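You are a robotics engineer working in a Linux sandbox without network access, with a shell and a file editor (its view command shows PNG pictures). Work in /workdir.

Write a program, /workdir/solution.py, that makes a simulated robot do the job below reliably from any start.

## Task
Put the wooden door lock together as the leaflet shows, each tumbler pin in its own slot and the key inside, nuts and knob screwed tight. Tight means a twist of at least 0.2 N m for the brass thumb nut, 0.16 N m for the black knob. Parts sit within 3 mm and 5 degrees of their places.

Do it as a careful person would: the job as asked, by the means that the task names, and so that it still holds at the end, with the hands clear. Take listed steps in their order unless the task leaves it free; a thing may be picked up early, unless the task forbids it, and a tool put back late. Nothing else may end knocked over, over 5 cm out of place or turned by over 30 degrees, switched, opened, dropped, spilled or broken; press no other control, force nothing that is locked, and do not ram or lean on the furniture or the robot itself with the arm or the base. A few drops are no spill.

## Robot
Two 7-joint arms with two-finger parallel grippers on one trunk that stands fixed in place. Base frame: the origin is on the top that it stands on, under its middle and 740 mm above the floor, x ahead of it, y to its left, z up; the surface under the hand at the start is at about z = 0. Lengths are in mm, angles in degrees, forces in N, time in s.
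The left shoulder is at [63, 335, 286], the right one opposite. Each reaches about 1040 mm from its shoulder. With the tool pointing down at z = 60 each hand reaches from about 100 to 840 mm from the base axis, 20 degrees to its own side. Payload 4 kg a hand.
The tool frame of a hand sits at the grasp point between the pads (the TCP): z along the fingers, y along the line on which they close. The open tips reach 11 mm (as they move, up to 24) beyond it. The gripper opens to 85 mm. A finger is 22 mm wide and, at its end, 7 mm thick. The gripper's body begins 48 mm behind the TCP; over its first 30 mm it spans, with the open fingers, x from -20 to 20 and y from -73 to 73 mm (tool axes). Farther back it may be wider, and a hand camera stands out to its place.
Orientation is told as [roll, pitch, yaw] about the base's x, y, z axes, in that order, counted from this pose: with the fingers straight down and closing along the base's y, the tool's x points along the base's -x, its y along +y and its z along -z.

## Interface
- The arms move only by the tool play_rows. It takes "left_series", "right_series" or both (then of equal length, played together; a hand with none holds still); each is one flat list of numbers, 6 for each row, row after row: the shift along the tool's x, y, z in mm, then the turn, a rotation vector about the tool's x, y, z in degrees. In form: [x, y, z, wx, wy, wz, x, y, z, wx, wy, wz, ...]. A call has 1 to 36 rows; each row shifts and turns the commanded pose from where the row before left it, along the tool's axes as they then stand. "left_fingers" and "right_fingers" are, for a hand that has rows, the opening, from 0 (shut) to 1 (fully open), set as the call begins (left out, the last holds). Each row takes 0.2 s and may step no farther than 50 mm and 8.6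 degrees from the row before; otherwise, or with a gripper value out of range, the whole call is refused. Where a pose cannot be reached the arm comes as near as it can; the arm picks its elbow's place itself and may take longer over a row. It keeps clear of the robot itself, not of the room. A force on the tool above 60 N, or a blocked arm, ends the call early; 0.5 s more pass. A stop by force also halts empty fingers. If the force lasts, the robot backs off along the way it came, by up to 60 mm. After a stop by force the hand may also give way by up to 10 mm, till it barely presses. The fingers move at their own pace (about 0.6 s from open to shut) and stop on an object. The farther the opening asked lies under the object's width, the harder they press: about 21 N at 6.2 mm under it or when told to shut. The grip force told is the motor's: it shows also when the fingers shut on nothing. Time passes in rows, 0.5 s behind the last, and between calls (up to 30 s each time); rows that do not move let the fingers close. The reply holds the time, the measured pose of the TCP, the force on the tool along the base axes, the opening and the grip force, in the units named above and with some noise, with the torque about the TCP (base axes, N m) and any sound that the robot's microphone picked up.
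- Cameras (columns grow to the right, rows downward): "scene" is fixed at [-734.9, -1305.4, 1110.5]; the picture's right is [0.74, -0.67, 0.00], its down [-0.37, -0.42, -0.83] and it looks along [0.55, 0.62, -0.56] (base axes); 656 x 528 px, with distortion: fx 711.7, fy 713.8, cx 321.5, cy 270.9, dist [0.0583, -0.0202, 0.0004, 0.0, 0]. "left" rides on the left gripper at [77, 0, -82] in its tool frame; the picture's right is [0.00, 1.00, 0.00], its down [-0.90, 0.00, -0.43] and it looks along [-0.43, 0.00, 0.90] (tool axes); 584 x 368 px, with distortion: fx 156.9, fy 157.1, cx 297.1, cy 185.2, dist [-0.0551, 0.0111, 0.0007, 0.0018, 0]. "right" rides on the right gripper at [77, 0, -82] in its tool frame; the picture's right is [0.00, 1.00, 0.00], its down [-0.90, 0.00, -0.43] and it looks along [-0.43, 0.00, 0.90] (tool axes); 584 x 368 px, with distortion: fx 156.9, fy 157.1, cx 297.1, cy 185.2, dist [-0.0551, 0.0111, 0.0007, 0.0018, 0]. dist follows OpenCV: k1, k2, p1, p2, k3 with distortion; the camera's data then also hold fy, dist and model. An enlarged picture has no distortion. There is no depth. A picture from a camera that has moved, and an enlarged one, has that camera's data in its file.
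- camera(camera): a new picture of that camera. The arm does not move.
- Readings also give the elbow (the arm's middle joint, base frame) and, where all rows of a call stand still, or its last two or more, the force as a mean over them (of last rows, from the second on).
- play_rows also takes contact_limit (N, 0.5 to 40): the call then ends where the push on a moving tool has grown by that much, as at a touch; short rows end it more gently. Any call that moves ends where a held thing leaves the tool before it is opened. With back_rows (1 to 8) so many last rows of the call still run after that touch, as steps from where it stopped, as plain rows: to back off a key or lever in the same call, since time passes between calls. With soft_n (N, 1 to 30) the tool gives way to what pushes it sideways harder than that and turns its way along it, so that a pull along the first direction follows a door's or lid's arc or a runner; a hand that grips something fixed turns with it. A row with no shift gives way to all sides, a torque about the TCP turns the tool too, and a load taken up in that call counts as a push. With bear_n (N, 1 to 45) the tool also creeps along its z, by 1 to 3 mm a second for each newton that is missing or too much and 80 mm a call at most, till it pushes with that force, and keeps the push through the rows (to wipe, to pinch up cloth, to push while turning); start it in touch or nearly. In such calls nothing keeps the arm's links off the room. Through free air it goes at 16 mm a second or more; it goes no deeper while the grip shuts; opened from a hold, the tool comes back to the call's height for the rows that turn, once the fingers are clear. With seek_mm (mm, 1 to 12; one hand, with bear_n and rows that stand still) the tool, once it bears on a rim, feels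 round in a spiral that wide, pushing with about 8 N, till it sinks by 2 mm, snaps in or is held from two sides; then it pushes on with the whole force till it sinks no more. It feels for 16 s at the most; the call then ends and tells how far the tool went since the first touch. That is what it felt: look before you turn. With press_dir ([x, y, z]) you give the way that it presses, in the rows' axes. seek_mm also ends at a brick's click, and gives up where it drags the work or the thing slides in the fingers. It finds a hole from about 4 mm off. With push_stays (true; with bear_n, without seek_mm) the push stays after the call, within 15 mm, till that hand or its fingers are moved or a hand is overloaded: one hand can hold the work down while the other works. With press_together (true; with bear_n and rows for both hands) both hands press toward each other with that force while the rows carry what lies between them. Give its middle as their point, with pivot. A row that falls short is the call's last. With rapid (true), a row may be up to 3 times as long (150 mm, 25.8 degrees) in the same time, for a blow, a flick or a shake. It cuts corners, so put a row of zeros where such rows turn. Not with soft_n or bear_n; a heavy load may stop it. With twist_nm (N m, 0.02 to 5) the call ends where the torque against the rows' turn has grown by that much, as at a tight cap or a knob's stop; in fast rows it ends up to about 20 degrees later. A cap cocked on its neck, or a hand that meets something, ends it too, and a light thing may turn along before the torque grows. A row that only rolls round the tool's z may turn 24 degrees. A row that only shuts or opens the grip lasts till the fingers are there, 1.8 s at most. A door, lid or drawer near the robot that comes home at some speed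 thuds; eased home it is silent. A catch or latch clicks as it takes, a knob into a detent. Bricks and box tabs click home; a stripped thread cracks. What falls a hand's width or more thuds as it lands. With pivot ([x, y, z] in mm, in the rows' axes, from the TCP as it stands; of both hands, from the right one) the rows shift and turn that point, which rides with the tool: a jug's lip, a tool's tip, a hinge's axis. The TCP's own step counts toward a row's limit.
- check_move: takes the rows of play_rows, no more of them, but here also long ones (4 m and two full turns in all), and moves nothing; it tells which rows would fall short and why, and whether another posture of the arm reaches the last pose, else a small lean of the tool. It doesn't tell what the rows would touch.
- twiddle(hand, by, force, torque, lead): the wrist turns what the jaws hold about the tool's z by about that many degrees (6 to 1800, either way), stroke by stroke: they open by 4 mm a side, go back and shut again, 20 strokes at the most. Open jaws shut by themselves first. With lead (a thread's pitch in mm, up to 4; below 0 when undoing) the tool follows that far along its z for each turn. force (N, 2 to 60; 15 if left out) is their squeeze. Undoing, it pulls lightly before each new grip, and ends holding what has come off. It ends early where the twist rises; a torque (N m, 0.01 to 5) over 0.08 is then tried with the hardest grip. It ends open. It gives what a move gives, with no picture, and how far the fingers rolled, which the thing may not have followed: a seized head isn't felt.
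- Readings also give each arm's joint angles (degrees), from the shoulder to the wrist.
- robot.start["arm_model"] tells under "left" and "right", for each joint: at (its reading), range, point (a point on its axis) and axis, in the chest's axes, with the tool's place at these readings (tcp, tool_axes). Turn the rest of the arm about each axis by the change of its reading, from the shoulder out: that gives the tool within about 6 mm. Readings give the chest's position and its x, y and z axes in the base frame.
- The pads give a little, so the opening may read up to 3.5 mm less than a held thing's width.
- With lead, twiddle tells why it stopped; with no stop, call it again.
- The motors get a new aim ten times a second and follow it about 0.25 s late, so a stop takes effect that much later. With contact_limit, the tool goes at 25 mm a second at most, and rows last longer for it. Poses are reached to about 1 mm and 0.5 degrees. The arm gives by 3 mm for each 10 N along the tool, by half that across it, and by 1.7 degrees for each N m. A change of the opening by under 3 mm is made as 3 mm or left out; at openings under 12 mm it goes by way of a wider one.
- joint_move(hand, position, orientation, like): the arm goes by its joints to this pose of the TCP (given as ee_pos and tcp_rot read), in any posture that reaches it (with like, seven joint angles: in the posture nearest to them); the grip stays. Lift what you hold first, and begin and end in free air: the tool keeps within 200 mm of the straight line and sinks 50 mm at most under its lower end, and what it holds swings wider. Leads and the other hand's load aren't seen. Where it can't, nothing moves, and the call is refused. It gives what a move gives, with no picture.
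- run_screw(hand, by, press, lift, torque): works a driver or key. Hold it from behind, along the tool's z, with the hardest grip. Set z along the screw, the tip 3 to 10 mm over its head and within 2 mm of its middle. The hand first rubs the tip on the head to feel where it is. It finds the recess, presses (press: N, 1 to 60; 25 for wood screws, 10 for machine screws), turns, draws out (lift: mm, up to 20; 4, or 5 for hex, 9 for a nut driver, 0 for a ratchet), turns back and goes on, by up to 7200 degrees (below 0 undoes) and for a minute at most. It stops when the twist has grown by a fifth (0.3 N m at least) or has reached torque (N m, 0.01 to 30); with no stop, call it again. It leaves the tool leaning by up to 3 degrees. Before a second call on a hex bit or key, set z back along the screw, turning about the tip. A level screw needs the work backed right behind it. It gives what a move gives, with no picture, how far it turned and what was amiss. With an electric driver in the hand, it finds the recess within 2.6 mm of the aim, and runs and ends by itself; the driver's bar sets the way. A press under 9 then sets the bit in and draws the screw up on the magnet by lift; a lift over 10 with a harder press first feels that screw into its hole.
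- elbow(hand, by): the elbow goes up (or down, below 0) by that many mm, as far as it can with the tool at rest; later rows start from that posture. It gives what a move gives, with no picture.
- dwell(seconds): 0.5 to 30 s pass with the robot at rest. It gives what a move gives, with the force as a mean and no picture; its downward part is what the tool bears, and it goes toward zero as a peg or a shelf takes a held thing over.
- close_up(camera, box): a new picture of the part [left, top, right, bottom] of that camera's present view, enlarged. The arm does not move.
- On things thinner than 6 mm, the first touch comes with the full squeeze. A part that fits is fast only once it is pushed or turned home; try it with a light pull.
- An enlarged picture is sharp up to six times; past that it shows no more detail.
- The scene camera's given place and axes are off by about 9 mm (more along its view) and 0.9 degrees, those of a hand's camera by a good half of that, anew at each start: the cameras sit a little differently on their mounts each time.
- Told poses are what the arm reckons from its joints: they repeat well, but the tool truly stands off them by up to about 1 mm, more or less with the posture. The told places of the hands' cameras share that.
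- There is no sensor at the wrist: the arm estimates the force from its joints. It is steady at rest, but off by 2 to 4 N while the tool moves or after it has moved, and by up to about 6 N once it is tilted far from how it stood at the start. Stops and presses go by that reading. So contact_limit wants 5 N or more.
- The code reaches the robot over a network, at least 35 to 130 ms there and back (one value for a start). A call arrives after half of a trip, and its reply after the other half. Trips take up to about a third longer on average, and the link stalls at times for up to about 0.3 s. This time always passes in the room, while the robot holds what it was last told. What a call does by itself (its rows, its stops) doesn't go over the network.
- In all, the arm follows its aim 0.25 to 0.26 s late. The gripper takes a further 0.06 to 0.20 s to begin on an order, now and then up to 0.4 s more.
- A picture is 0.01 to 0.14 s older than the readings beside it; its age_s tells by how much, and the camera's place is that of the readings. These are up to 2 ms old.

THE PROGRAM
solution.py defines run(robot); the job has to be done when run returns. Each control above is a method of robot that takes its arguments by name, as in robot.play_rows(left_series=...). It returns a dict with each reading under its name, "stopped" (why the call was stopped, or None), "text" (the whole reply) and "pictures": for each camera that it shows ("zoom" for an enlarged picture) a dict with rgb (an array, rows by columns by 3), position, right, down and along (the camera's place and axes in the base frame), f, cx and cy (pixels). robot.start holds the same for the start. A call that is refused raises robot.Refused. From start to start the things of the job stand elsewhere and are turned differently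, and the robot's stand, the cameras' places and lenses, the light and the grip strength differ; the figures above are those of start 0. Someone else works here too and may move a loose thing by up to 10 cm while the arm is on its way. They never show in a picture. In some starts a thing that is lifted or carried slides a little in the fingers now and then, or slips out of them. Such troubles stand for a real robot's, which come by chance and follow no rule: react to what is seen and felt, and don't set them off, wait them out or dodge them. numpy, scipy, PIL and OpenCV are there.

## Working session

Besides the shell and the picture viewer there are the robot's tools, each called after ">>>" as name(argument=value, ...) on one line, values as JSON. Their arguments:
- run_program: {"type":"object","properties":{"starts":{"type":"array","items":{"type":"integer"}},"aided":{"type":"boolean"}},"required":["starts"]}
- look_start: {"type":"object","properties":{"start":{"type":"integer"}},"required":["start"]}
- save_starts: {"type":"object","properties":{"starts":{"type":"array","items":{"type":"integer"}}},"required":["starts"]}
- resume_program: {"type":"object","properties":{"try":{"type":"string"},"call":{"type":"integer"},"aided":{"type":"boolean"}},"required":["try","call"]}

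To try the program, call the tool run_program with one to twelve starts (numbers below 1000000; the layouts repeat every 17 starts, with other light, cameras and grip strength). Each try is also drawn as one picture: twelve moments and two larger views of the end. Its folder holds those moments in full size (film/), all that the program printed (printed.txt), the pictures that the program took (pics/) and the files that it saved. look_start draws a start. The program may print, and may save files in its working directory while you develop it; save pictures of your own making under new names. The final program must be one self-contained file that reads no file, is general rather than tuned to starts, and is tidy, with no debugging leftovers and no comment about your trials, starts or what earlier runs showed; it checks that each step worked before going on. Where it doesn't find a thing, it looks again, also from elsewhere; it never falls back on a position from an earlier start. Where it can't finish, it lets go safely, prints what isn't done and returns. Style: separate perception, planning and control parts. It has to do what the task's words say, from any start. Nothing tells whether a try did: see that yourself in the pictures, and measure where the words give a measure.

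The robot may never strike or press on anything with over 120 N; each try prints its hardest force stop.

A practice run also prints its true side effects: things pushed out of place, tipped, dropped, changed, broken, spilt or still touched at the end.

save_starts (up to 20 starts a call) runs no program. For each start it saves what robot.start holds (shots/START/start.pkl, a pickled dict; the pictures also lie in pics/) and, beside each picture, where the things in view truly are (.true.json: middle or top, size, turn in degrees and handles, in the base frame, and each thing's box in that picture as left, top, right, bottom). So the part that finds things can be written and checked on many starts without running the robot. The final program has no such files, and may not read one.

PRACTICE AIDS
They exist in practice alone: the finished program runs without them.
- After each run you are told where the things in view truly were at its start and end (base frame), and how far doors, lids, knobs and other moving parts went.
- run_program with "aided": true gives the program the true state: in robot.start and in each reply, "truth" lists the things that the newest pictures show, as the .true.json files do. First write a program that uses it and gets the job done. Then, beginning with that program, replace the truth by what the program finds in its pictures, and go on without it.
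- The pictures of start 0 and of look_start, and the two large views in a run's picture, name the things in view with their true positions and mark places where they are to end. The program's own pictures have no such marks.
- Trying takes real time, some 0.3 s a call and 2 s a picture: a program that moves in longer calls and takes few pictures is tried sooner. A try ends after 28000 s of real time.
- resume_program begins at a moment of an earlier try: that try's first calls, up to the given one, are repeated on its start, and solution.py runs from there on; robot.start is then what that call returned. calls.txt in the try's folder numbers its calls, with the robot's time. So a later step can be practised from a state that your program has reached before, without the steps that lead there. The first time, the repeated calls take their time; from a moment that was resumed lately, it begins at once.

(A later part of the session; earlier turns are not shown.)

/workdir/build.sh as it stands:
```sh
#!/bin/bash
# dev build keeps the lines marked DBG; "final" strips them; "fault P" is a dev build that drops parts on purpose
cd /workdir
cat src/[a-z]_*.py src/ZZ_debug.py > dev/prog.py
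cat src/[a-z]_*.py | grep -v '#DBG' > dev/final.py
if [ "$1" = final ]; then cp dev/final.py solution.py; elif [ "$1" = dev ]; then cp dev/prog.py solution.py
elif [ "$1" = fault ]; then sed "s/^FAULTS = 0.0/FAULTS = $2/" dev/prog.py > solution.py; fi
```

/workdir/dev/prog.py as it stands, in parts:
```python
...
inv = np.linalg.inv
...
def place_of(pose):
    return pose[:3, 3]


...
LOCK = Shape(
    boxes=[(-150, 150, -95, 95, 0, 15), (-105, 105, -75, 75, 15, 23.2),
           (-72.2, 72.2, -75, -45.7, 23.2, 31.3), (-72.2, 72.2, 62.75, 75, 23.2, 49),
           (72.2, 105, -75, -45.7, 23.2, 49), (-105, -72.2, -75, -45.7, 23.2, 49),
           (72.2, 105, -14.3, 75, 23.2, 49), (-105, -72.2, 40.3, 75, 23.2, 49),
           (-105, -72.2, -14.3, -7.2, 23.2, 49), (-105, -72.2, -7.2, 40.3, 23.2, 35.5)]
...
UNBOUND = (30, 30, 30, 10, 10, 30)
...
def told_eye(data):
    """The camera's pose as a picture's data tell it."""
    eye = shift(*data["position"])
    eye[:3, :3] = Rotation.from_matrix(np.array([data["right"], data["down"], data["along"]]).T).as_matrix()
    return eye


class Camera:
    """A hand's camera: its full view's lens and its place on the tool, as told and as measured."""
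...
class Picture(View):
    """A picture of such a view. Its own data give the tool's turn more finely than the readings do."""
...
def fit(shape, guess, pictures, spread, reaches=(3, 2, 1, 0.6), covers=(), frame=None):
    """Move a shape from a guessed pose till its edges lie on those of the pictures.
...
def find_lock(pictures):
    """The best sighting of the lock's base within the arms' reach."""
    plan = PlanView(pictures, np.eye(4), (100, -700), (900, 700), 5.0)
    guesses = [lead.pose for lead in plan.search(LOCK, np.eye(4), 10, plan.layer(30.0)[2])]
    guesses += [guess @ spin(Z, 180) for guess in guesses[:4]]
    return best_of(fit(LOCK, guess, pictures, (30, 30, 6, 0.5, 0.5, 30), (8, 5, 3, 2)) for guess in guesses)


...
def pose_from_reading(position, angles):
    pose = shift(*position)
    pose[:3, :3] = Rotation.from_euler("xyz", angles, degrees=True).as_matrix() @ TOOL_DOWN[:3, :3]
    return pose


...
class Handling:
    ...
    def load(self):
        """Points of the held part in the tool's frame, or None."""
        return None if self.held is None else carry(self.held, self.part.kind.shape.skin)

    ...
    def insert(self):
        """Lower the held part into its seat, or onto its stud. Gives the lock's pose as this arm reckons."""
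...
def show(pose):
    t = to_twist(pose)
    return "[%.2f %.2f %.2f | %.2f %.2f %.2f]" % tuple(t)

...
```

```bash
cd /workdir && ./build.sh && cat dev/common.py | head -30 && cat > dev/t_cal.py <<'EOF'
import sys; sys.path.insert(0,'/workdir/dev')
from common import *
import prog, json, glob, re
from PIL import Image
prog.note=lambda *a:None
def data(f):
    d=json.load(open(f[:-3]+'json')); d['rgb']=np.array(Image.open(f).convert('RGB')); return d
def camera_of(s,side):
    st=pickle.load(open(f'/workdir/shots/{s}/start.pkl','rb'))
    return Camera(st['pictures'][side], pose_from_reading(st[side+'_ee_pos'],st[side+'_tcp_rot']))
def picture(f,cam):
    d=data(f); return Picture(d,cam,place_of(told_eye(d)@inv(cam.told_mount)),85)
if __name__=='__main__':
    P='/workdir/runs/052_start162/pics/'
    L,R=camera_of(162,'left'),camera_of(162,'right')
    for n,cam in (('001_left',L),('002_right',R),('003_zoom',L),('005_zoom',R),('009_zoom',L),('012_zoom',L),('015_zoom',L),('018_zoom',L),('021_zoom',L),('024_zoom',L),('027_zoom',L)):
        p=picture(P+n+'.png',cam); seen=find_lock([p]); s2=fit(LOCK,seen.pose,[p],UNBOUND)
        s3=fit(LOCK,seen.pose,[p],UNBOUND,(8,5,3,2,1,0.6))
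        print(n,show(seen.pose),round(seen.support,2),show(s2.pose),round(s2.support,2),show(s3.pose),round(s3.support,2))
EOF
OMP_NUM_THREADS=1 python dev/t_cal.py; grep -h " view " runs/04[45]_*/log.txt | awk '{print $4}' | sort | uniq -c | awk '{printf "%s:%s ", $2, $1}'; echo; grep -h MOUNT runs/0[345]*/log.txt | awk '{print $4,$5,$6,$8,$9,$10}' | tr -d '[]' | python -c "
import sys,numpy as np
a=np.array([l.split() for l in sys.stdin],float); print(len(a),a.std(0).round(2),np.abs(a).max(0))"
```

```text
import sys,pickle,time,json,glob; sys.path.insert(0,'/workdir/dev')
from prog import *
def truth(s):
    T={}
    for c in ['scene','left','right']:
        for t in json.load(open(f'/workdir/shots/{s%17}/pics/000_{c}.true.json'))['things']: T[(t['name'],tuple(t['centre']))]=t
    return list(T.values())
SH={'notched sliding bar':BAR,'toothed wooden key':KEY,'lock front board':BOARD,'brass thumb nut':NUT,'black knob':KNOB,**{c+' tumbler pin':PINS[c] for c in PINS}}
def tpose(t): return shift(*t['centre'][:2])@spin(Z,t['yaw'])
def surveys():
    for f in sorted(glob.glob('/workdir/runs/012*/survey.pkl')+glob.glob('/workdir/runs/*/k/*survey.pkl')):
        s=int(f.split('start')[1].split('/')[0]); d=pickle.load(open(f,'rb'))
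        yield s,d,[unpack(p) for p in d['pictures']]
def overlay(p,items,k=1):
    im=cv2.resize(p.rgb,None,fx=k,fy=k,interpolation=cv2.INTER_CUBIC) if k!=1 else p.rgb.copy()
    for shape,pose,col in items:
        P,_=shape.edges_from(carry(inv(pose),place_of(p.eye))); P=carry(pose,P); P=P[p.shows(P)]
        for q in p.project(P): cv2.circle(im,tuple(np.round((q*k+(k-1)/2)*16).astype(int).tolist()),10,col,-1,cv2.LINE_AA,4)
    return im
def save(ims,cols,name='a'):
    h=max(i.shape[0] for i in ims); w=max(i.shape[1] for i in ims)
    M=np.zeros((h*((len(ims)+cols-1)//cols),w*cols,3),np.uint8)
    for i,im in enumerate(ims): M[(i//cols)*h:(i//cols)*h+im.shape[0],(i%cols)*w:(i%cols)*w+im.shape[1]]=im
    cv2.imwrite(f'/workdir/pics/{name}.png',M[...,::-1])
001_left [340.44 -140.04 -13.06 | 0.04 0.22 -89.88] 0.82 [340.43 -140.09 -13.12 | 0.02 0.23 -89.89] 0.82 [340.43 -140.09 -13.12 | 0.02 0.23 -89.88] 0.82
002_right [343.00 -137.15 -2.99 | 0.37 0.04 -89.72] 0.88 [343.00 -137.16 -2.99 | 0.40 0.04 -89.73] 0.88 [343.00 -137.15 -2.99 | 0.40 0.04 -89.73] 0.88
003_zoom [340.29 -140.12 -13.55 | -0.13 0.34 -89.95] 0.88 [340.29 -140.10 -13.56 | -0.13 0.35 -89.96] 0.89 [340.29 -140.10 -13.56 | -0.13 0.35 -89.96] 0.89
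005_zoom [343.04 -136.68 -3.07 | 0.43 0.09 -89.70] 0.92 [343.04 -136.69 -3.06 | 0.44 0.07 -89.70] 0.92 [343.04 -136.69 -3.06 | 0.44 0.07 -89.70] 0.92
009_zoom [335.86 -139.82 -6.12 | -1.66 1.44 -87.90] 0.47 [336.29 -139.42 -7.69 | -2.32 2.25 -88.27] 0.51 [341.02 -137.85 -11.20 | 0.02 0.63 -90.00] 0.88
012_zoom [343.47 -173.44 -8.23 | -1.73 -1.74 -89.91] 0.39 [343.63 -173.58 -8.30 | -2.19 -2.46 -90.02] 0.39 [343.77 -172.15 -11.87 | -0.13 0.02 -89.92] 0.47
015_zoom [346.91 -103.41 -10.85 | 0.70 0.48 -89.63] 0.36 [347.36 -104.02 -12.38 | -0.03 -0.36 -89.95] 0.39 [347.23 -106.66 -11.86 | 0.49 0.14 -89.77] 0.45
018_zoom [345.45 -136.03 -11.52 | 0.53 -0.09 -89.95] 0.92 [345.44 -136.02 -11.58 | 0.55 -0.12 -89.95] 0.92 [345.44 -136.02 -11.58 | 0.54 -0.12 -89.95] 0.92
021_zoom [347.01 -137.25 -11.67 | 0.33 -0.38 -89.93] 0.88 [347.02 -137.26 -11.70 | 0.35 -0.41 -89.92] 0.89 [347.02 -137.25 -11.69 | 0.35 -0.41 -89.92] 0.89
024_zoom [346.51 -156.07 -11.75 | -0.21 -0.49 -90.01] 0.46 [346.51 -156.15 -11.73 | -0.26 -0.51 -90.02] 0.48 [346.51 -156.16 -11.72 | -0.26 -0.51 -90.02] 0.48
027_zoom [341.93 -187.35 -9.75 | -1.96 -0.71 -89.85] 0.35 [341.88 -186.78 -11.28 | -1.37 -0.00 -89.90] 0.37 [341.88 -186.71 -11.30 | -1.19 0.13 -89.90] 0.37
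0.29:1 0.36:1 0.4:1 0.41:1 0.46:1 0.52:1 0.53:1 0.8:2 0.81:1 0.82:5 0.83:4 0.84:4 0.85:9 0.86:9 0.87:16 0.88:11 0.89:17 0.9:21 0.91:21 0.92:26 0.93:23 0.94:8 0.95:8 0.96:4 0.97:2 
124 [3.23 3.03 5.85 0.33 0.3  0.33] [10.69  7.82 16.04  1.    0.72  0.88]
```

```bash
cd /workdir; ls; wc -l src/*.py solution.py; cat build.sh; cat dev/t_cal.py; diff -r src dev/src_052 && echo same
```

```text
build.sh
dev
pics
runs
shots
solution.py
src
start0
tmp1.py
    93 src/ZZ_debug.py
   406 src/a_models.py
   683 src/b_perception.py
   531 src/c_planning.py
   264 src/d_control.py
   682 src/e_job.py
  2523 solution.py
  5182 total
#!/bin/bash
# dev build keeps the lines marked DBG; "final" strips them; "fault P" is a dev build that drops parts on purpose
cd /workdir
cat src/[a-z]_*.py src/ZZ_debug.py > dev/prog.py
cat src/[a-z]_*.py | grep -v '#DBG' > dev/final.py
if [ "$1" = final ]; then cp dev/final.py solution.py; elif [ "$1" = dev ]; then cp dev/prog.py solution.py
elif [ "$1" = fault ]; then sed "s/^FAULTS = 0.0/FAULTS = $2/" dev/prog.py > solution.py; fi
import sys; sys.path.insert(0,'/workdir/dev')
from common import *
import prog, json, glob, re
from PIL import Image
prog.note=lambda *a:None
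def data(f):
    d=json.load(open(f[:-3]+'json')); d['rgb']=np.array(Image.open(f).convert('RGB')); return d
def camera_of(s,side):
    st=pickle.load(open(f'/workdir/shots/{s}/start.pkl','rb'))
    return Camera(st['pictures'][side], pose_from_reading(st[side+'_ee_pos'],st[side+'_tcp_rot']))
def picture(f,cam):
    d=data(f); return Picture(d,cam,place_of(told_eye(d)@inv(cam.told_mount)),85)
if __name__=='__main__':
    P='/workdir/runs/052_start162/pics/'
    L,R=camera_of(162,'left'),camera_of(162,'right')
    for n,cam in (('001_left',L),('002_right',R),('003_zoom',L),('005_zoom',R),('009_zoom',L),('012_zoom',L),('015_zoom',L),('018_zoom',L),('021_zoom',L),('024_zoom',L),('027_zoom',L)):
        p=picture(P+n+'.png',cam); seen=find_lock([p]); s2=fit(LOCK,seen.pose,[p],UNBOUND)
        s3=fit(LOCK,seen.pose,[p],UNBOUND,(8,5,3,2,1,0.6))
        print(n,show(seen.pose),round(seen.support,2),show(s2.pose),round(s2.support,2),show(s3.pose),round(s3.support,2))
same
```

```bash
cd /workdir; cat src/b_perception.py | head -520
```

```text
# ======================================================================================
# Perception
# ======================================================================================

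Sighting = namedtuple("Sighting", "pose support")
RESTING = (30, 30, 0.7, 0.3, 0.3, 30)
UNMOVED = (0.7, 1, 0.3, 0.3, 0.3, 0.5)
SLID = (3, 1, 1.5, 0.4, 4, 0.6)
FIXED = (2, 2, 0.7, 0.15, 0.15, 0.4)
THREADED = (0.7, 0.7, 3, 0.2, 0.2, 0.2)
UNBOUND = (30, 30, 30, 10, 10, 30)
BEYOND_DOUBT, CLEAR, SURE, FAIR, LIKELY, DOUBTFUL, FAINT = 0.85, 0.76, 0.6, 0.52, 0.45, 0.33, 0.2


class Lens:
    """A pinhole camera's inner data, with OpenCV's distortion where it is told."""

    def __init__(self, data):
        self.focal = np.array([data["f"], data.get("fy", data["f"])], float)
        self.centre = np.array([data["cx"], data["cy"]], float)
        self.dist = data.get("dist")
        self.size = np.array(data["rgb"].shape[1::-1])

    def project(self, local):
        flat = local[..., :2] / np.maximum(local[..., 2:], 1.0)
        if self.dist is not None:
            k1, k2, p1, p2, k3 = self.dist
            x, y = flat[..., 0], flat[..., 1]
            r2 = x * x + y * y
            bulge = 1 + r2 * (k1 + r2 * (k2 + r2 * k3))
            flat = np.stack([x * bulge + 2 * p1 * x * y + p2 * (r2 + 2 * x * x),
                             y * bulge + p1 * (r2 + 2 * y * y) + 2 * p2 * x * y], -1)
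        return self.centre + self.focal * flat


def told_eye(data):
    """The camera's pose as a picture's data tell it."""
    eye = shift(*data["position"])
    eye[:3, :3] = Rotation.from_matrix(np.array([data["right"], data["down"], data["along"]]).T).as_matrix()
    return eye


class Camera:
    """A hand's camera: its full view's lens and its place on the tool, as told and as measured."""

    def __init__(self, data, tool):
        self.lens = Lens(data)
        self.told_mount = inv(tool) @ told_eye(data)
        self.mount = self.told_mount

    def box_around(self, tool, points):
        """The part of the full view that holds the points, with the view's own proportions."""
        pixels = self.lens.project(carry(inv(tool @ self.mount), points))
        low, high = (np.clip(edge, 0, self.lens.size) for edge in (pixels.min(0), pixels.max(0)))
        size = self.lens.size * np.clip(((high - low + 6) / self.lens.size).max(), 1 / 6, 1)
        corner = np.clip((low + high - size) / 2, 0, self.lens.size - size)
        return [int(round(v)) for v in (*corner, *(corner + size))]


class View:
    """What a hand's camera has in sight with the tool at a pose and the fingers so far open."""

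    def __init__(self, camera, tool, opening):
        self.camera, self.lens, self.tool, self.hand = camera, camera.lens, tool, hand_outline(round(opening))
        self.opening = opening  #DBG

    @property
    def eye(self):
        return self.tool @ self.camera.mount

    def project(self, points):
        return self.lens.project(carry(inv(self.eye), points))

    def scale(self, point):
        """Pixels to the millimetre at this point."""
        return self.lens.focal[0] / max(carry(inv(self.eye), point)[2], 30.0)

    def shows(self, points, covers=()):
        """Which points lie in the frame, hidden neither by the hand nor by the (shape, pose) covers."""
        local = carry(inv(self.eye), points)
        pixels = self.lens.project(local)
        shown = (local[:, 2] > 20) & (pixels > 3).all(1) & (pixels < self.lens.size - 4).all(1)
        for shape, pose in ((self.hand, self.tool), *covers):
            back = inv(pose)
            shown[shown] = ~shape.hides(carry(back, place_of(self.eye)), carry(back, points[shown]))
        return shown


class Picture(View):
    """A picture of such a view. Its own data give the tool's turn more finely than the readings do."""

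    def __init__(self, data, camera, tool_place, opening):
        super().__init__(camera, told_eye(data) @ inv(camera.told_mount), opening)
        self.tool[:3, 3] = tool_place
        self.lens, self.rgb = Lens(data), data["rgb"]
        self.tone = cv2.GaussianBlur(16 * np.sqrt(self.rgb.astype(np.float32) + 10), (0, 0), 0.7)


def sample(image, pixels, how=cv2.INTER_LINEAR):
    """An image's values at a table of pixel positions."""
    pixels = pixels.astype(np.float32)
    return cv2.remap(image, pixels[..., 0], pixels[..., 1], how, borderMode=cv2.BORDER_REPLICATE)


def match_edges(shape, pose, picture, reach, covers, frame):
    """Seek each visible edge of a shape within `reach` to either side of where it should be.

    For each edge point this gives how far off an edge was found (mm), how strong that is, how that
    offset changes with a twist of the shape in `frame`, and the size of a pixel there."""
    points, directions = shape.edges_from(carry(inv(pose), place_of(picture.eye)))
    points, directions = carry(pose, points), directions @ pose[:3, :3].T
    shown = picture.shows(points, covers)
    for cover, cover_pose in covers:
        shown[shown] = cover.distance(carry(inv(cover_pose), points[shown])) > 1.5
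    points, directions = points[shown], directions[shown]
    pixels = picture.project(points)
    slopes = np.stack([picture.project(points + 0.1 * axis) - pixels for axis in (X, Y, Z)], 2) / 0.1
    along = np.einsum("nij,nj->ni", slopes, directions)
    clear = norm(along, axis=1) > 0.3 * norm(slopes, axis=(1, 2)) / np.sqrt(2)
    if clear.sum() < 4:
        return np.zeros((0, 9))
    points, pixels, slopes, along = points[clear], pixels[clear], slopes[clear], along[clear]
    along /= norm(along, axis=1, keepdims=True)
    across = along[:, ::-1] * (1, -1)
    pull = np.einsum("ni,nij->nj", across, slopes)
    scale = norm(pull, axis=1)
    limit = np.maximum(reach * scale, 1.6)
    steps = np.arange(-np.ceil(limit.max()) - 1.5, np.ceil(limit.max()) + 1.6, 0.5)
    line = pixels[:, None] + steps[:, None] * across[:, None]
    profile = sum(sample(picture.tone, line + k * along[:, None], cv2.INTER_CUBIC) for k in (-1.5, 0, 1.5)) / 3
    rise = norm(profile[:, 2:] - profile[:, :-2], axis=2)
    before, here, after, steps = rise[:, :-2], rise[:, 1:-1], rise[:, 2:], steps[2:-2]
    peak = (here >= before) & (here > after) & (np.abs(steps) <= limit[:, None])
    merit = peak * np.minimum(here, 25) * np.exp(-(steps / limit[:, None]) ** 2)
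    best = np.arange(len(points)), merit.argmax(1)
    bend = np.minimum(before[best] - 2 * here[best] + after[best], -1e-6)
    offset = steps[best[1]] + 0.25 * np.clip((before[best] - after[best]) / bend, -1, 1)
    pull = pull / scale[:, None] @ frame[:3, :3]
    turn = np.radians(np.cross(carry(inv(frame), points), pull))
    return np.c_[offset / scale, here[best] * peak[best], 1 / scale, pull, turn]


def fit(shape, guess, pictures, spread, reaches=(3, 2, 1, 0.6), covers=(), frame=None):
    """Move a shape from a guessed pose till its edges lie on those of the pictures.

    `spread` tells how far the guess may be off along and about the axes of `frame`. The support
    is the share of the shape's visible edges that the pictures then show."""
    frame = guess if frame is None else frame
    prior, twist, pose = np.diag(1 / np.square(spread, dtype=float)), np.zeros(6), guess
    for reach in (*reaches, reaches[-1]):
        found = np.concatenate([match_edges(shape, pose, p, reach, covers, frame) for p in pictures])
        if len(found) < 12:
            return Sighting(guess, 0.0)
        offset, strength, pixel, slopes = found[:, 0], found[:, 1], found[:, 2], found[:, 3:]
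        noise = np.maximum(0.15, 0.4 * pixel)
        trust = np.clip((strength - 1.5) / 8, 0, 1) / (2 * noise) ** 2
        step = np.zeros(6)
        for width in (0.6, 0.4, 0.25, 0.25):
            weight = trust / (1 + ((offset - slopes @ step) / np.maximum(noise, width * reach)) ** 2) ** 2
            normal = slopes.T * weight
            step = np.linalg.solve(normal @ slopes + prior, normal @ offset - prior @ twist)
        twist += step
        pose = frame @ from_twist(twist) @ inv(frame) @ guess
        close = np.abs(offset - slopes @ step) < np.maximum(0.45, 0.8 * pixel)
    return Sighting(pose, support_of(close * np.clip((strength - 1.5) / 3, 0, 1), slopes[:, :3]))


def support_of(shown, normals):
    """How well edges bear a pose out: from the share that is shown, over all and in the weakest direction."""
    share, slack = shown.mean(), 3 * np.eye(3)
    weakest = eigh(normals.T * shown @ normals + share * slack, normals.T @ normals + slack, eigvals_only=True)[0]
    return float(np.sqrt(share * max(weakest, 0)))


def best_of(sightings):
    return max(filter(None, sightings), key=lambda sighting: sighting.support, default=Sighting(None, 0.0))


def best_at_rest(kind, sightings):
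    """The best of the sightings that have the part on the bench in one of its ways to rest."""
    return best_of(seen for seen in sightings if on_bench(kind, seen.pose))


def distinct(sightings, mm, degrees):
    """Of sightings in order of support, those that are worth a closer look and don't repeat a better one."""
    kept = []
    for seen in sightings:
        if seen.support > FAINT and not any(alike(seen.pose, other.pose, mm, degrees) for other in kept):
            kept.append(seen)
    return kept


def colour_of(tone):
    """Log brightness, red over green and green over blue."""
    red, green, blue = np.moveaxis(2 * np.log(np.maximum(tone, 1.0)), -1, 0)
    return np.stack([green, red - green, green - blue], -1)


def tint_misfit(colour, tint):
    """How far a colour, counted from the bench's, is from a tint; 1 is the rim of what is usual."""
    return np.abs((colour - tint[0]) / tint[1]).max(-1)


def top_edges(shape, rest):
    """The upper edges of a shape at rest: their heights, and their places and outward normals as complex numbers."""
    up = rest[2, :3]
    points, directions = shape.edges_from(1e5 * up)
    top = (np.abs(directions @ up) < 0.8) & (shape.distance(points + 3 * up) > 0.2)
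    keep = np.flatnonzero(top)[::max(1, top.sum() // 70)]
    points, directions = carry(rest, points[keep]), directions[keep] @ rest[:3, :3].T
    spots, normals = points @ (1, 1j, 0), np.exp(1j * np.angle(directions @ (1j, -1, 0)))
    return points[:, 2], spots, np.where(((spots - spots.mean()) / normals).real < 0, -normals, normals)


class PlanView:
    """Pictures redrawn from straight above on a grid, for any height of the things in them."""

    def __init__(self, pictures, frame, low, high, cell, covers=()):
        self.pictures, self.frame, self.covers = pictures, frame, list(covers)
        self.low, self.cell = np.asarray(low, float), cell
        axes = [np.arange(a, b, cell) for a, b in zip(low, high)]
        self.size = tuple(len(axis) for axis in axes)
        self.places = carry(frame, grid(*axes, [0.0]))
        self.layers, self.bench = {}, {}
        for picture in pictures:
            bare = self.places[::7][picture.shows(self.places[::7], covers)]
            if len(bare) > 20:
                tones = sample(picture.tone, picture.project(bare)[None, :30000])[0]
                self.bench[picture] = np.median(colour_of(tones), 0)

    def layer(self, height):
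        """The edges, as complex numbers with twice their normal's angle, and the colours at a height."""
        if height not in self.layers:
            points = self.places + height * Z
            edges, colours = np.zeros(self.size, np.complex64), np.zeros((*self.size, 3), np.float32)
            total = np.full(self.size, 1e-9, np.float32)
            for picture, bench in self.bench.items():
                shown = cv2.erode(np.uint8(picture.shows(points, self.covers).reshape(self.size)), np.ones((3, 3)))
                if not shown.any():
                    continue
                blur = 0.4 * self.cell * picture.scale(points[shown.ravel() > 0].mean(0))
                pixels = picture.project(points).reshape(*self.size, 2)
                tone = sample(cv2.GaussianBlur(picture.tone, (0, 0), blur), pixels)
                dx, dy = (cv2.Scharr(tone, -1, j, 1 - j) / 32 for j in (0, 1))
                edge = ((dx + 1j * dy) ** 2).sum(2) / ((dx * dx + dy * dy).sum(2) + 60)
                ray = points - place_of(picture.eye)
                weight = shown * (np.abs(ray[:, 2]) / norm(ray, axis=1)).reshape(self.size) ** 8
                edges, total = edges + weight * edge, total + weight
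                colours = colours + weight[..., None] * (colour_of(tone) - bench)
            self.layers[height] = ((edges / total).astype(np.complex64), colours / total[..., None], total > 2e-9)
        return self.layers[height]

    def outline_scorer(self, shape, rest, turns):
        """The yaws to try for a shape that lies as in `rest`, and a function that scores them at given cells.

        Its four sides are scored apart, so that one strong edge counts for less than a faint outline."""
        heights, spots, normals = top_edges(shape, rest)
        heights, level = np.unique(np.round(heights / 3) * 3, return_inverse=True)
        sides = np.round(np.angle(normals) / (np.pi / 2)) % 4 == np.arange(4)[:, None]
        sizes, reach = np.maximum(sides.sum(1), 1), np.abs(spots).max() / self.cell
        pad = int(reach) + 2
        stack = np.pad([self.layer(height)[0] for height in heights], ((0, 0), (pad, pad), (pad, pad)))
        yaws = np.arange(0, max(turns, 1), 360 / np.ceil(4 * reach if turns else 1))
        templates = []
        for turn in np.exp(1j * np.radians(yaws)):
            at = np.round(spots * turn / self.cell)
            offsets = ((level * stack.shape[1] + at.real) * stack.shape[2] + at.imag).astype(int)
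            templates.append((offsets, np.complex64(sides / sizes[:, None] * np.conj(normals * turn) ** 2)))

        def scores_at(cells):
            starts = (cells + pad) @ (stack.shape[2], 1)
            means = np.array([np.einsum("ij,jk->ik", weights, stack.take(offsets[:, None] + starts)).real
                              for offsets, weights in templates])
            return np.exp(np.average(np.log(np.maximum(means, 0) + 0.02), 1, np.float32(np.sqrt(sizes))))

        return yaws, scores_at

    def search(self, shape, rest, count, allowed, turns=360):
        """The likeliest poses of a shape that lies as in `rest`, but turned, and shifted to an allowed cell."""
        (yaws, scores_at), cells, leads = self.outline_scorer(shape, rest, turns), np.argwhere(allowed), []
        if not len(cells):
            return leads
        best = np.concatenate([scores_at(batch).max(0) for batch in batches(cells, BATCH)])
        cells = cells[np.argsort(-best)[:2 * BATCH]]
        scores = scores_at(cells)
        while len(leads) < count and scores.max() > 0.035:
            yaw, cell = np.unravel_index(scores.argmax(), scores.shape)
            place = self.low + self.cell * cells[cell]
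            leads.append(Sighting(self.frame @ shift(*place) @ spin(Z, yaws[yaw]) @ rest, scores.max()))
            near = norm(cells - cells[cell], axis=1) * self.cell < max(10, shape.radius / 8)
            scores[np.ix_(np.abs(wrap(yaws - yaws[yaw])) < 20, near)] = 0
        return leads


class Relief:
    """Where a kind of part may be around a place, from pictures taken at several stands.

    Space is cut into cells. A cell's evidence is high where the stands agree on a surface that no known
    thing accounts for, and where they all see the part's colour in front of another one.
    Poses come in bulk here, as arrays of rotations and of the places of the part's middle."""

    LEVEL = 30.0
    QUARTER_TURNS = np.float32(Rotation.create_group("O").as_matrix())

    def __init__(self, kind, stands, place, half, known):
        plans = [PlanView(pictures, shift(*place[:2]), (-half, -half), (half, half), 2.0) for pictures in stands]
        self.shape, self.ups = kind.shape, np.transpose([rest[2, :3] for rest in kind.rests])
        self.eyes = [place_of(pictures[0].eye) for pictures in stands]
        self.layers = [plan.layer(self.LEVEL) for plan in plans]
        self.low, self.cell = np.r_[place[:2] - half, -6.0], np.array([2.0, 2.0, 3.0])
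        self.size = np.array([*plans[0].size, 40])
        axes = [low + cell * np.arange(size) for low, cell, size in zip(self.low, self.cell, self.size)]
        tints = [self.tints(kind, plan, eye, known) for plan, eye in zip(plans, self.eyes)]
        votes = np.stack([sum(self.seen_at(height, *pair) for pair in zip(self.eyes, tints)) for height in axes[2]], 2)
        tinted, stark = (votes[..., i] / (votes[..., 2] + 0.25) for i in (0, 1))
        match, gap = np.stack([self.agreement(height) for height in axes[2]], 2), self.gaps(axes, known)
        foremost = np.clip(1 - (match.max(2, keepdims=True) - match) / 0.25, 0, 1)
        weight = np.clip(gap / 6 - 0.2, 0.1, 1) * foremost * (0.3 + 0.7 * tinted ** 2)
        evidence = match * np.where(match > 0, weight, 0.3) + 0.7 * stark ** 3 * (gap > 0)
        self.evidence = gaussian_filter(np.pad(evidence[1:-1, 1:-1, 1:-1], 1), 1.0)
        self.filled = np.float32((gap < -2.5) | (axes[2] == axes[2][-1]))
        self.edges = {blur: [(1 + blur) * np.pad(gaussian_filter(edges, blur)[1:-1, 1:-1], 1)
                             for edges, _, _ in self.layers] for blur in (0.5, 1.5)}

    def tints(self, kind, plan, eye, known):
        """Maps for one stand: of the kind's tint, of that tint where it differs from what is behind, and of sight."""
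        _, colours, shown = plan.layer(self.LEVEL)
        ground = eye + (plan.places + self.LEVEL * Z - eye) * eye[2] / (eye[2] - self.LEVEL)
        things = [(piece, pose) for shape, pose in known for piece in ((PLATE, CASE) if shape is LOCK else (shape,))]
        things.sort(key=lambda thing: carry(thing[1], thing[0].corners)[:, 2].min())
        behind, oddness = np.zeros(len(ground), int), np.zeros(shown.shape)
        for number, (shape, pose) in enumerate(things, 1):
            behind[shape.hides(carry(inv(pose), eye), carry(inv(pose), ground))] = number
        for number in np.unique(behind[shown.ravel()]):
            area = shown & (behind.reshape(shown.shape) == number)
            low, high = np.percentile(colours[area], (15, 85), axis=0)
            oddness[area] = tint_misfit(colours[area], ((low + high) / 2, (high - low) / 2 + (0.08, 0.02, 0.02)))
        tinted = np.clip(1.8 - tint_misfit(colours, kind.tint), 0, 1) * shown
        return np.stack([tinted, tinted * np.clip(oddness - 0.8, 0, 1), shown], 2)

    def seen_at(self, height, eye, image):
        """A stand's map redrawn as though all that it shows were at this height."""
        scale = (eye[2] - self.LEVEL) / (eye[2] - height)
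        warp = np.c_[scale * np.eye(2), (1 - scale) * ((eye - self.low) / self.cell)[1::-1]]
        flags = cv2.INTER_LINEAR | cv2.WARP_INVERSE_MAP
        return cv2.warpAffine(np.float32(image), warp, image.shape[1::-1], flags=flags)

    def gaps(self, axes, known):
        """How far each cell is from the bench and from the known things close to it."""
        gap = np.tile(np.float32(axes[2]), (*self.size[:2], 1))
        for shape, pose in known:
            block = tuple(slice(*np.searchsorted(axis, (ends.min() - 8, ends.max() + 8)))
                          for axis, ends in zip(axes, carry(pose, shape.corners).T))
            cells = grid(*(axis[span] for axis, span in zip(axes, block)))
            gap[block] = np.minimum(gap[block], shape.distance(carry(inv(pose), cells)).reshape(gap[block].shape))
        return gap

    def agreement(self, height):
        """How alike the stands' pictures are in their detail, when all they show is taken to be at this height."""
        def nearby(image):
            return cv2.GaussianBlur(image.sum(2), (0, 0), 1.3)

        details = []
        for eye, (_, colours, shown) in zip(self.eyes, self.layers):
            colours, shown = self.seen_at(height, eye, colours), self.seen_at(height, eye, shown)
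            details.append((colours - cv2.GaussianBlur(colours, (0, 0), 1.5), cv2.erode(shown, np.ones((7, 7)))))
        pairs = [(2 * nearby(a * b) / (nearby(a * a + b * b) + 3e-4) - 0.3, shown_a * shown_b)
                 for (a, shown_a), (b, shown_b) in itertools.combinations(details, 2)]
        return sum(match * shown for match, shown in pairs) / (1 + sum(shown for _, shown in pairs))

    def bulk(self, turns, places):
        """How much evidence lies on the part's upper faces, less its share that is sunk into known things."""
        points, normals = self.shape.facets
        cells = (turns @ points + np.float32(places - self.low)[..., None]) / np.float32(self.cell[:, None]) + 0.5
        cells = np.ravel_multi_index(tuple(np.int32(cells).swapaxes(0, 1)), self.size, "clip")
        upward = np.maximum(turns[:, 2] @ normals, 0)
        return (upward * self.evidence.take(cells) - 0.3 * self.filled.take(cells)).mean(1)

    def outline(self, turns, places, blur):
        """How well the part's edges lie on those that each stand shows."""
        (sides, dashes), scores = self.shape.aspects, []
        for eye, edges in zip(self.eyes, self.edges[blur]):
            rays = np.float32(places - eye)
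            rays = turns @ dashes[(np.einsum("ni,nij->nj", -rays, turns) @ sides).argmax(1)] + rays[..., None]
            flat = rays[:, :2] / rays[:, 2:] * np.float32((self.LEVEL - eye[2]) / self.cell[0])
            starts, ends = np.split(flat, 2, axis=2)
            cells = np.int32(starts + np.float32((eye - self.low) / self.cell + 0.5)[:2, None])
            found = edges.take(np.ravel_multi_index(tuple(cells.swapaxes(0, 1)), edges.shape, "clip"))
            x, y = (ends - starts).swapaxes(0, 1)
            scores.append(((found.real * (y * y - x * x) - 2 * found.imag * x * y) / (x * x + y * y + 1e-6)).mean(1))
        return np.mean(scores, 0)

    def scores(self, turns, places, blur=None):
        """The poses' worth: by their bulk alone, or with their outlines against edges that are so much blurred.

        A pose that is more than a quarter turn from every way to rest is worth nothing."""
        lots = list(zip(batches(turns, BATCH), batches(places, BATCH)))
        worth = np.concatenate([self.bulk(*lot) for lot in lots])
        if blur is not None:
            worth = np.maximum(worth, 1e-4) ** 0.35 * np.concatenate([self.outline(*lot, blur) for lot in lots])
        return worth * ((turns[:, 2] @ self.ups).max(1) > -0.1)

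    def scattered(self, count):
        """Chance poses that each lay an upper face of the part on some evidence."""
        points, normals = self.shape.facets
        turns = np.float32(Rotation.random(3 * count).as_matrix())
        turns = turns[np.ptp(turns[:, 2] @ self.shape.corners.T, axis=1) < 115][:count]
        odds = np.maximum(gaussian_filter(self.evidence, (3, 3, 0)), 1e-9).ravel().astype(float) ** 3
        cells = np.transpose(np.unravel_index(RANDOM.choice(len(odds), len(turns), p=odds / odds.sum()), self.size))
        upper = (RANDOM.random((len(turns), points.shape[1])) * (turns[:, 2] @ normals > 0.4)).argmax(1)
        return turns, self.low + self.cell * cells - np.einsum("nij,jn->ni", turns, points[:, upper])

    def bettered(self, turns, places, step, blur, leaps):
        """For each pose, the best of it and eleven variants about a step away, and its score.

        With leaps, some variants are rolled, flipped or slid lengthwise."""
        half, count = (self.shape.high - self.shape.low) / 2, len(turns)
        lengthwise, levers = np.eye(3)[half.argmax()], np.sqrt(half @ half - half ** 2)
        changes = RANDOM.normal(size=(count, 12, 6)) * (RANDOM.random((count, 12, 6)) < 0.45)
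        changes *= step * np.r_[np.sqrt(half / half.min()), 1 / levers]
        changes[:, 0] = 0
        if leaps:
            changes[:, 1:3, 3:] = lengthwise * RANDOM.uniform(-np.pi, np.pi, (count, 2, 1))
            changes[:, 3, 3:] = np.pi * np.eye(3)[RANDOM.integers(3, size=count)]
            changes[:, 4:6] = np.r_[lengthwise, 0, 0, 0] * RANDOM.normal(size=(count, 2, 1)) * half.max() / 4
        changes, turns = changes.reshape(-1, 6), turns.repeat(12, 0)
        places = places.repeat(12, 0) + np.einsum("nij,nj->ni", turns, changes[:, :3])
        turns = turns @ np.float32(Rotation.from_rotvec(changes[:, 3:]).as_matrix())
        scores = self.scores(turns, places, blur)
        best = 12 * np.arange(count) + scores.reshape(-1, 12).argmax(1)
        return turns[best], places[best], scores[best]

    def search(self, count):
        """The likeliest poses: chance poses, bettered step by step, and at last the best ones turned every way up."""
        turns, places = map(np.concatenate, zip(*(self.scattered(10000) for _ in range(5))))
        scores = self.scores(turns, places)
        stages = [(step, None, False) for step in np.geomspace(8, 4, 5)]
        stages += [(step, 1.5 if step > 1.8 else 0.5, True) for step in np.geomspace(4, 1, 30)]
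        for stage, size in zip(stages, np.geomspace(1500, 150, len(stages))):
            kept = spread_out(places, scores, int(size))
            turns, places, scores = self.bettered(turns[kept], places[kept], *stage)
        best = np.argsort(-scores)[:12]
        turns = np.r_[turns, (turns[best, None] @ self.QUARTER_TURNS).reshape(-1, 3, 3)]
        places = np.r_[places, places[best].repeat(len(self.QUARTER_TURNS), 0)]
        for step in np.geomspace(3, 0.7, 20):
            turns, places, scores = self.bettered(turns, places, step, 1.5 if step > 1.8 else 0.5, False)
        leads = []
        for i in np.argsort(-scores):
            pose = from_twist(np.r_[places[i], Rotation.from_matrix(turns[i]).as_rotvec(degrees=True)])
            pose = pose @ shift(*-self.shape.middle)
            if len(leads) < count and not any(same_lie(self.shape, pose, lead) for lead in leads):
                leads.append(pose)
        return leads


def spread_out(places, scores, count):
    """The indices of the best scores, where each counts for less the more better ones lie close to it."""
    squares = np.int32(places[:, :2] / 25 + RANDOM.random(2)) @ (1000, 1)
    order = np.lexsort((-scores, squares))
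    rivals = np.arange(len(order)) - np.searchsorted(squares[order], squares[order])
    return order[np.argsort(-scores[order] / (12 + rivals))[:count]]


def same_lie(shape, a, b):
    """Whether two poses put a shape in about the same place. A round one may be turned about its axis."""
    if len(shape.boxes):
        return alike(a, b, 5, 12)
    return norm(place_of(a) - place_of(b)) < 5 and a[:3, 2] @ b[:3, 2] > 0.98


def bench_colour(plans):
    return np.median([colour for plan in plans for colour in plan.bench.values()], 0)


def tint_match(kind, pose, picture, bench):
    """1 if a part at this pose has its kind's colour in the picture, down to 0 if it has not."""
    pixels = picture.project(carry(pose, kind.shape.core))
    colour = np.median(colour_of(sample(picture.tone, pixels[None])[0]), 0) - bench
    return float(np.clip(1.8 - tint_misfit(colour, kind.tint), 0, 1))


def judge(kind, guess, plan, covers):
    """A part fitted to the nearest pictures of a plan; a wrong colour lessens its support."""
    core = carry(guess, kind.shape.core)
    shares = {picture: picture.shows(core, covers).mean() for picture in plan.bench}
    pictures = [picture for picture, share in shares.items() if share > max(0.3, 0.7 * max(shares.values()))]
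    pictures = sorted(pictures, key=lambda picture: -picture.scale(place_of(guess)))[:3]
    if not pictures:
        return None
    spread = RESTING if on_bench(kind, guess) else UNBOUND
    sightings = [fit(kind.shape, guess, [picture], spread, (4, 2, 1, 0.6), covers, shift(*core.mean(0)))
                 for picture in pictures]
    support = np.mean(sorted(sighting.support for sighting in sightings)[-2:])
    match = max(tint_match(kind, seen.pose, picture, plan.bench[picture]) for seen, picture in zip(sightings, pictures))
    return Sighting(best_of(sightings).pose, support * match)


def find_parts(kind, plan, others, rests, count):
    """Sightings of a part that lies on the bench as one of the rests, clear of the other things, the best first."""
    found = []
    for rest in rests:
        core = carry(rest, kind.shape.core)
        heights = core[np.hypot(*core[:, :2].T) < 9][:, 2]
        _, colours, shown = plan.layer(np.round((heights.max() + 2.5) / 3) * 3)
        allowed = cv2.dilate((shown & (tint_misfit(colours, kind.tint) < 1.3)).astype(np.uint8), np.ones((3, 3))) > 0
        places = plan.places[allowed.ravel()] + heights.mean() * Z
        allowed[allowed] = np.min([shape.distance(carry(inv(pose), places)) for shape, pose in others], 0) > 3
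        turns = 360 if lean(rest) > 45 else 0 if kind.turns == ROUND else 360 / len(kind.turns)
        for guess, _ in plan.search(kind.shape, rest, count, allowed, turns):
            seen = judge(kind, guess, plan, plan.covers + others)
            if seen and abs(gap_to(kind, seen.pose, others)) < 7:
                found.append(seen)
                if seen.support > BEYOND_DOUBT:
                    break
    return sorted(found, key=lambda sighting: -sighting.support)


def find_anyhow(kind, stands, place, half, covers, leads):
```

```bash
cd /workdir; sed -n 520,700p src/b_perception.py
```

```text
def find_anyhow(kind, stands, place, half, covers, leads):
    """Sightings from several stands of a part that may lie any way up and on anything, the best first."""
    pictures = list(itertools.chain(*stands))
    guesses = [*leads, *Relief(kind, stands, place, half, covers).search(24)]
    found = [sight_jointly(kind, guess, pictures, covers) for guess in guesses]
    return sorted(found, key=lambda sighting: -sighting.support)


def sight_jointly(kind, guess, pictures, covers):
    """A part fitted to all the pictures that show it. It counts for less if it floats, and not if it is sunk."""
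    core = carry(guess, kind.shape.core)
    pictures = [picture for picture in pictures if picture.shows(core, covers).mean() > 0.15]
    if not pictures:
        return Sighting(guess, 0.0)
    pose, support = fit(kind.shape, guess, pictures, UNBOUND, (3, 1.5, 0.7), covers, shift(*core.mean(0)))
    return Sighting(pose, support * np.interp(gap_to(kind, pose, covers), (-6, -3, 3, 6), (0, 1, 1, 0.9)))


def gap_to(kind, pose, things):
    """How far a part at this pose is from touching the bench or one of the things; below zero if it is sunk in."""
    points = carry(pose, kind.shape.skin)
    return min(points[:, 2].min(), *(shape.distance(carry(inv(at), points)).min() for shape, at in things))


def on_bench(kind, pose):
    """Whether a part at this pose lies on the bench in one of its ways to rest."""
    return any(frame[2, 2] > 0.998 and abs(frame[2, 3]) < 2.5 for frame in pose @ inv(kind.rests))


def fallen(kind, pose):
    """The pose of a part that has come down from this pose into its nearest way to rest."""
    rest = max(kind.rests, key=lambda rest: rest[2, :3] @ pose[2, :3])
    return levelled(pose @ inv(rest)) @ rest


def settled(kind, pose):
    """The pose, made exact if the part lies on the bench in one of its ways to rest."""
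    if kind.turns == ROUND and lean(pose) > 25:
        pose = pose @ spin(Z, np.degrees(np.arctan2(-pose[2, 1], -pose[2, 0])))
    return fallen(kind, pose) if on_bench(kind, pose) else pose


def sight_loose(kind, guess, picture, covers):
    """A part near a guessed pose: at the same height and slant, or else tipped a little."""
    middle = shift(*carry(guess, kind.shape.core).mean(0))
    best = resting = fit(kind.shape, guess, [picture], RESTING, (6, 3, 1.5, 0.7), covers, middle)
    swing = min(22.0, 900 / kind.shape.radius / 2)
    for roll, pitch in grid((0, -swing, swing), (0, -swing, swing)):
        if best.support > (CLEAR if best is resting else 0.9):
            break
        start = middle @ spin((roll, pitch, 0), 1.0) @ inv(middle) @ guess
        seen = fit(kind.shape, start, [picture], UNBOUND, (8, 5, 3, 1.5, 0.7), covers, middle)
        if seen.support > max(best.support, resting.support + 0.12) and abs(gap_to(kind, seen.pose, covers)) < 3.5:
            best = seen
    if best is not resting:
        flat = fit(kind.shape, fallen(kind, best.pose), [picture], RESTING, (4, 2, 1, 0.7), covers, middle)
        if flat.support > best.support - 0.12 and gap_to(kind, flat.pose, covers) > -3.5:
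            return flat
    return best


def in_seat(error):
    """Whether a part that is this far from its seat counts as being in it."""
    return alike(UPRIGHT, error, 2.6, 3.5)


def in_place(seat, pose, lock):
    """Whether a part at this pose fills a seat that has no thread."""
    return not seat.thread and in_seat(seat_error(seat.kind, pose, lock @ seat.pose))


def on_stud(seat, pose, lock):
    """Whether a part at this pose is on the thread of this seat."""
    error = seat_error(seat.kind, pose, lock @ seat.pose)
    depth = seat.rim - seat.pose[2, 3]
    return bool(seat.thread) and error[2, 3] < depth - 2 and alike(UPRIGHT, lifted(error, -error[2, 3]), 8, 12)


def seat_error(kind, pose, goal):
    """A part's pose in its seat's frame, with the turn taken out that leaves it looking the same."""
    error = inv(goal) @ pose
    turns = [-heading(error)] if kind.turns == ROUND else kind.turns
    return max((error @ spin(Z, turn) for turn in turns), key=np.trace)


def surroundings(shape, pose, margin=12.0):
    """The corners of a box round a part."""
    return carry(pose, grid(*zip(shape.low - margin, shape.high + margin)))


def sight_seated(seat, goal, picture, covers):
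    """A part in its seat, whose pose is `goal`, or on its way down the thread."""
    best = fit(seat.kind.shape, goal, [picture], FIXED, (3, 2, 1, 0.6), covers)
    for height in (0, 3, 6) if seat.thread else ():
        seen = fit(seat.kind.shape, lifted(goal, height), [picture], THREADED, (3, 2, 1, 0.6), covers)
        best = seen if height == 0 or seen.support > best.support + 0.05 else best
    return best


def sight_held(kind, guess, pictures, covers):
    """A part between the fingers, where it may have slid or swung from the guessed pose."""
    pads = pictures[0].tool @ shift(0, 0, 18)
    best = fit(kind.shape, guess, pictures, UNMOVED, (1.5, 0.8, 0.5), covers, pads)
    for x, z, swing in grid((0, -4, 4), (0, 4), (0, -6, 6)):
        if best.support > 0.93 or (best.support > 0.8 and (x or z or swing)):
            break
        start = pads @ shift(x, 0, z) @ spin(Y, swing) @ inv(pads) @ guess
        slid = fit(kind.shape, start, pictures, SLID, (3, 1.5, 0.8, 0.5), covers, pads)
        best = slid if slid.support > best.support + 0.06 else best
    return best


def find_lock(pictures):
    """The best sighting of the lock's base within the arms' reach."""
    plan = PlanView(pictures, np.eye(4), (100, -700), (900, 700), 5.0)
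    guesses = [lead.pose for lead in plan.search(LOCK, np.eye(4), 10, plan.layer(30.0)[2])]
    guesses += [guess @ spin(Z, 180) for guess in guesses[:4]]
    return best_of(fit(LOCK, guess, pictures, (30, 30, 6, 0.5, 0.5, 30), (8, 5, 3, 2)) for guess in guesses)


def find_leaflet(pictures, lock):
    """The pose of the leaflet's face: a pale sheet that stands behind the lock. None if there is none."""
    rim = [(x, 0, 0, 1) for x in spaced(-200, 200, 25)]
    rim += [(210 * side, y, -side, 0) for side in (1, -1) for y in spaced(10, 160, 15)]
    rim = np.array(rim, float)
    pairs = np.stack([np.c_[rim[:, :2] + way * 7 * rim[:, 2:], np.zeros(len(rim))] for way in (1, -1)])
    places = grid(np.arange(-400, 401, 8.0), np.arange(130, 420, 6.0), [0.0]) @ lock[:3, :3].T
    best, best_score = None, 0.2 * len(rim)
    for yaw in range(-14, 15, 2):
        face = lock @ spin(Z, yaw) @ LEAFLET_LEAN
        score = np.zeros(len(places))
        for picture in pictures:
            pixels = picture.project(places[:, None] + carry(face, pairs.reshape(-1, 3)))
            inside, outside = np.split(sample(picture.tone.min(2), pixels), 2, axis=1)
            framed = np.logical_and(*np.split(((pixels > 0) & (pixels < picture.lens.size)).all(2), 2, axis=1))
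            score += (framed * np.clip((inside - outside) / 40, -1, 1)).sum(1) / len(pictures)
        if score.max() > best_score:
            best, best_score = shift(*places[score.argmax()]) @ face, score.max()
    return best


def sight_leaflet(guess, pictures):
    """The leaflet's face more exactly, near a guessed pose."""
    seen = fit(SHEET, guess, pictures, (30, 30, 2, 1, 0.3, 10), (14, 8, 4, 2, 1), frame=guess @ inv(LEAFLET_LEAN))
    return levelled(seen.pose) @ LEAFLET_LEAN if seen.support > LIKELY else guess


def solve_mount(camera, views):
    """The camera's place on the tool and the lock's pose that best explain (picture, lock as seen) pairs."""
    marks = grid([-130, 0, 130], [-80, 0, 80], [15, 50])
    seen = [carry(inv(picture.eye) @ lock, marks) for picture, lock in views]
    first = views[0][1]
    level = shift(*first[:2, 3]) @ spin(Z, heading(first))
    spread = np.array([6, 6, 6, 0.7, 0.7, 0.7, 30, 30, 0.2, 0.03, 0.03, 10])

    def unpack(values):
        return camera.told_mount @ from_twist(values[:6]), level @ from_twist(values[6:])

    def misfits(values):
        mount, lock = unpack(values)
        local = [carry(inv(picture.tool @ mount) @ lock, marks) for picture, _ in views]
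        return np.array([a[:, :2] - b[:, :2] * a[:, 2:] / b[:, 2:] for a, b in zip(local, seen)])

    return unpack(least_squares(lambda v: np.r_[misfits(v).ravel(), v / spread], np.zeros(12), x_scale=spread).x)
```

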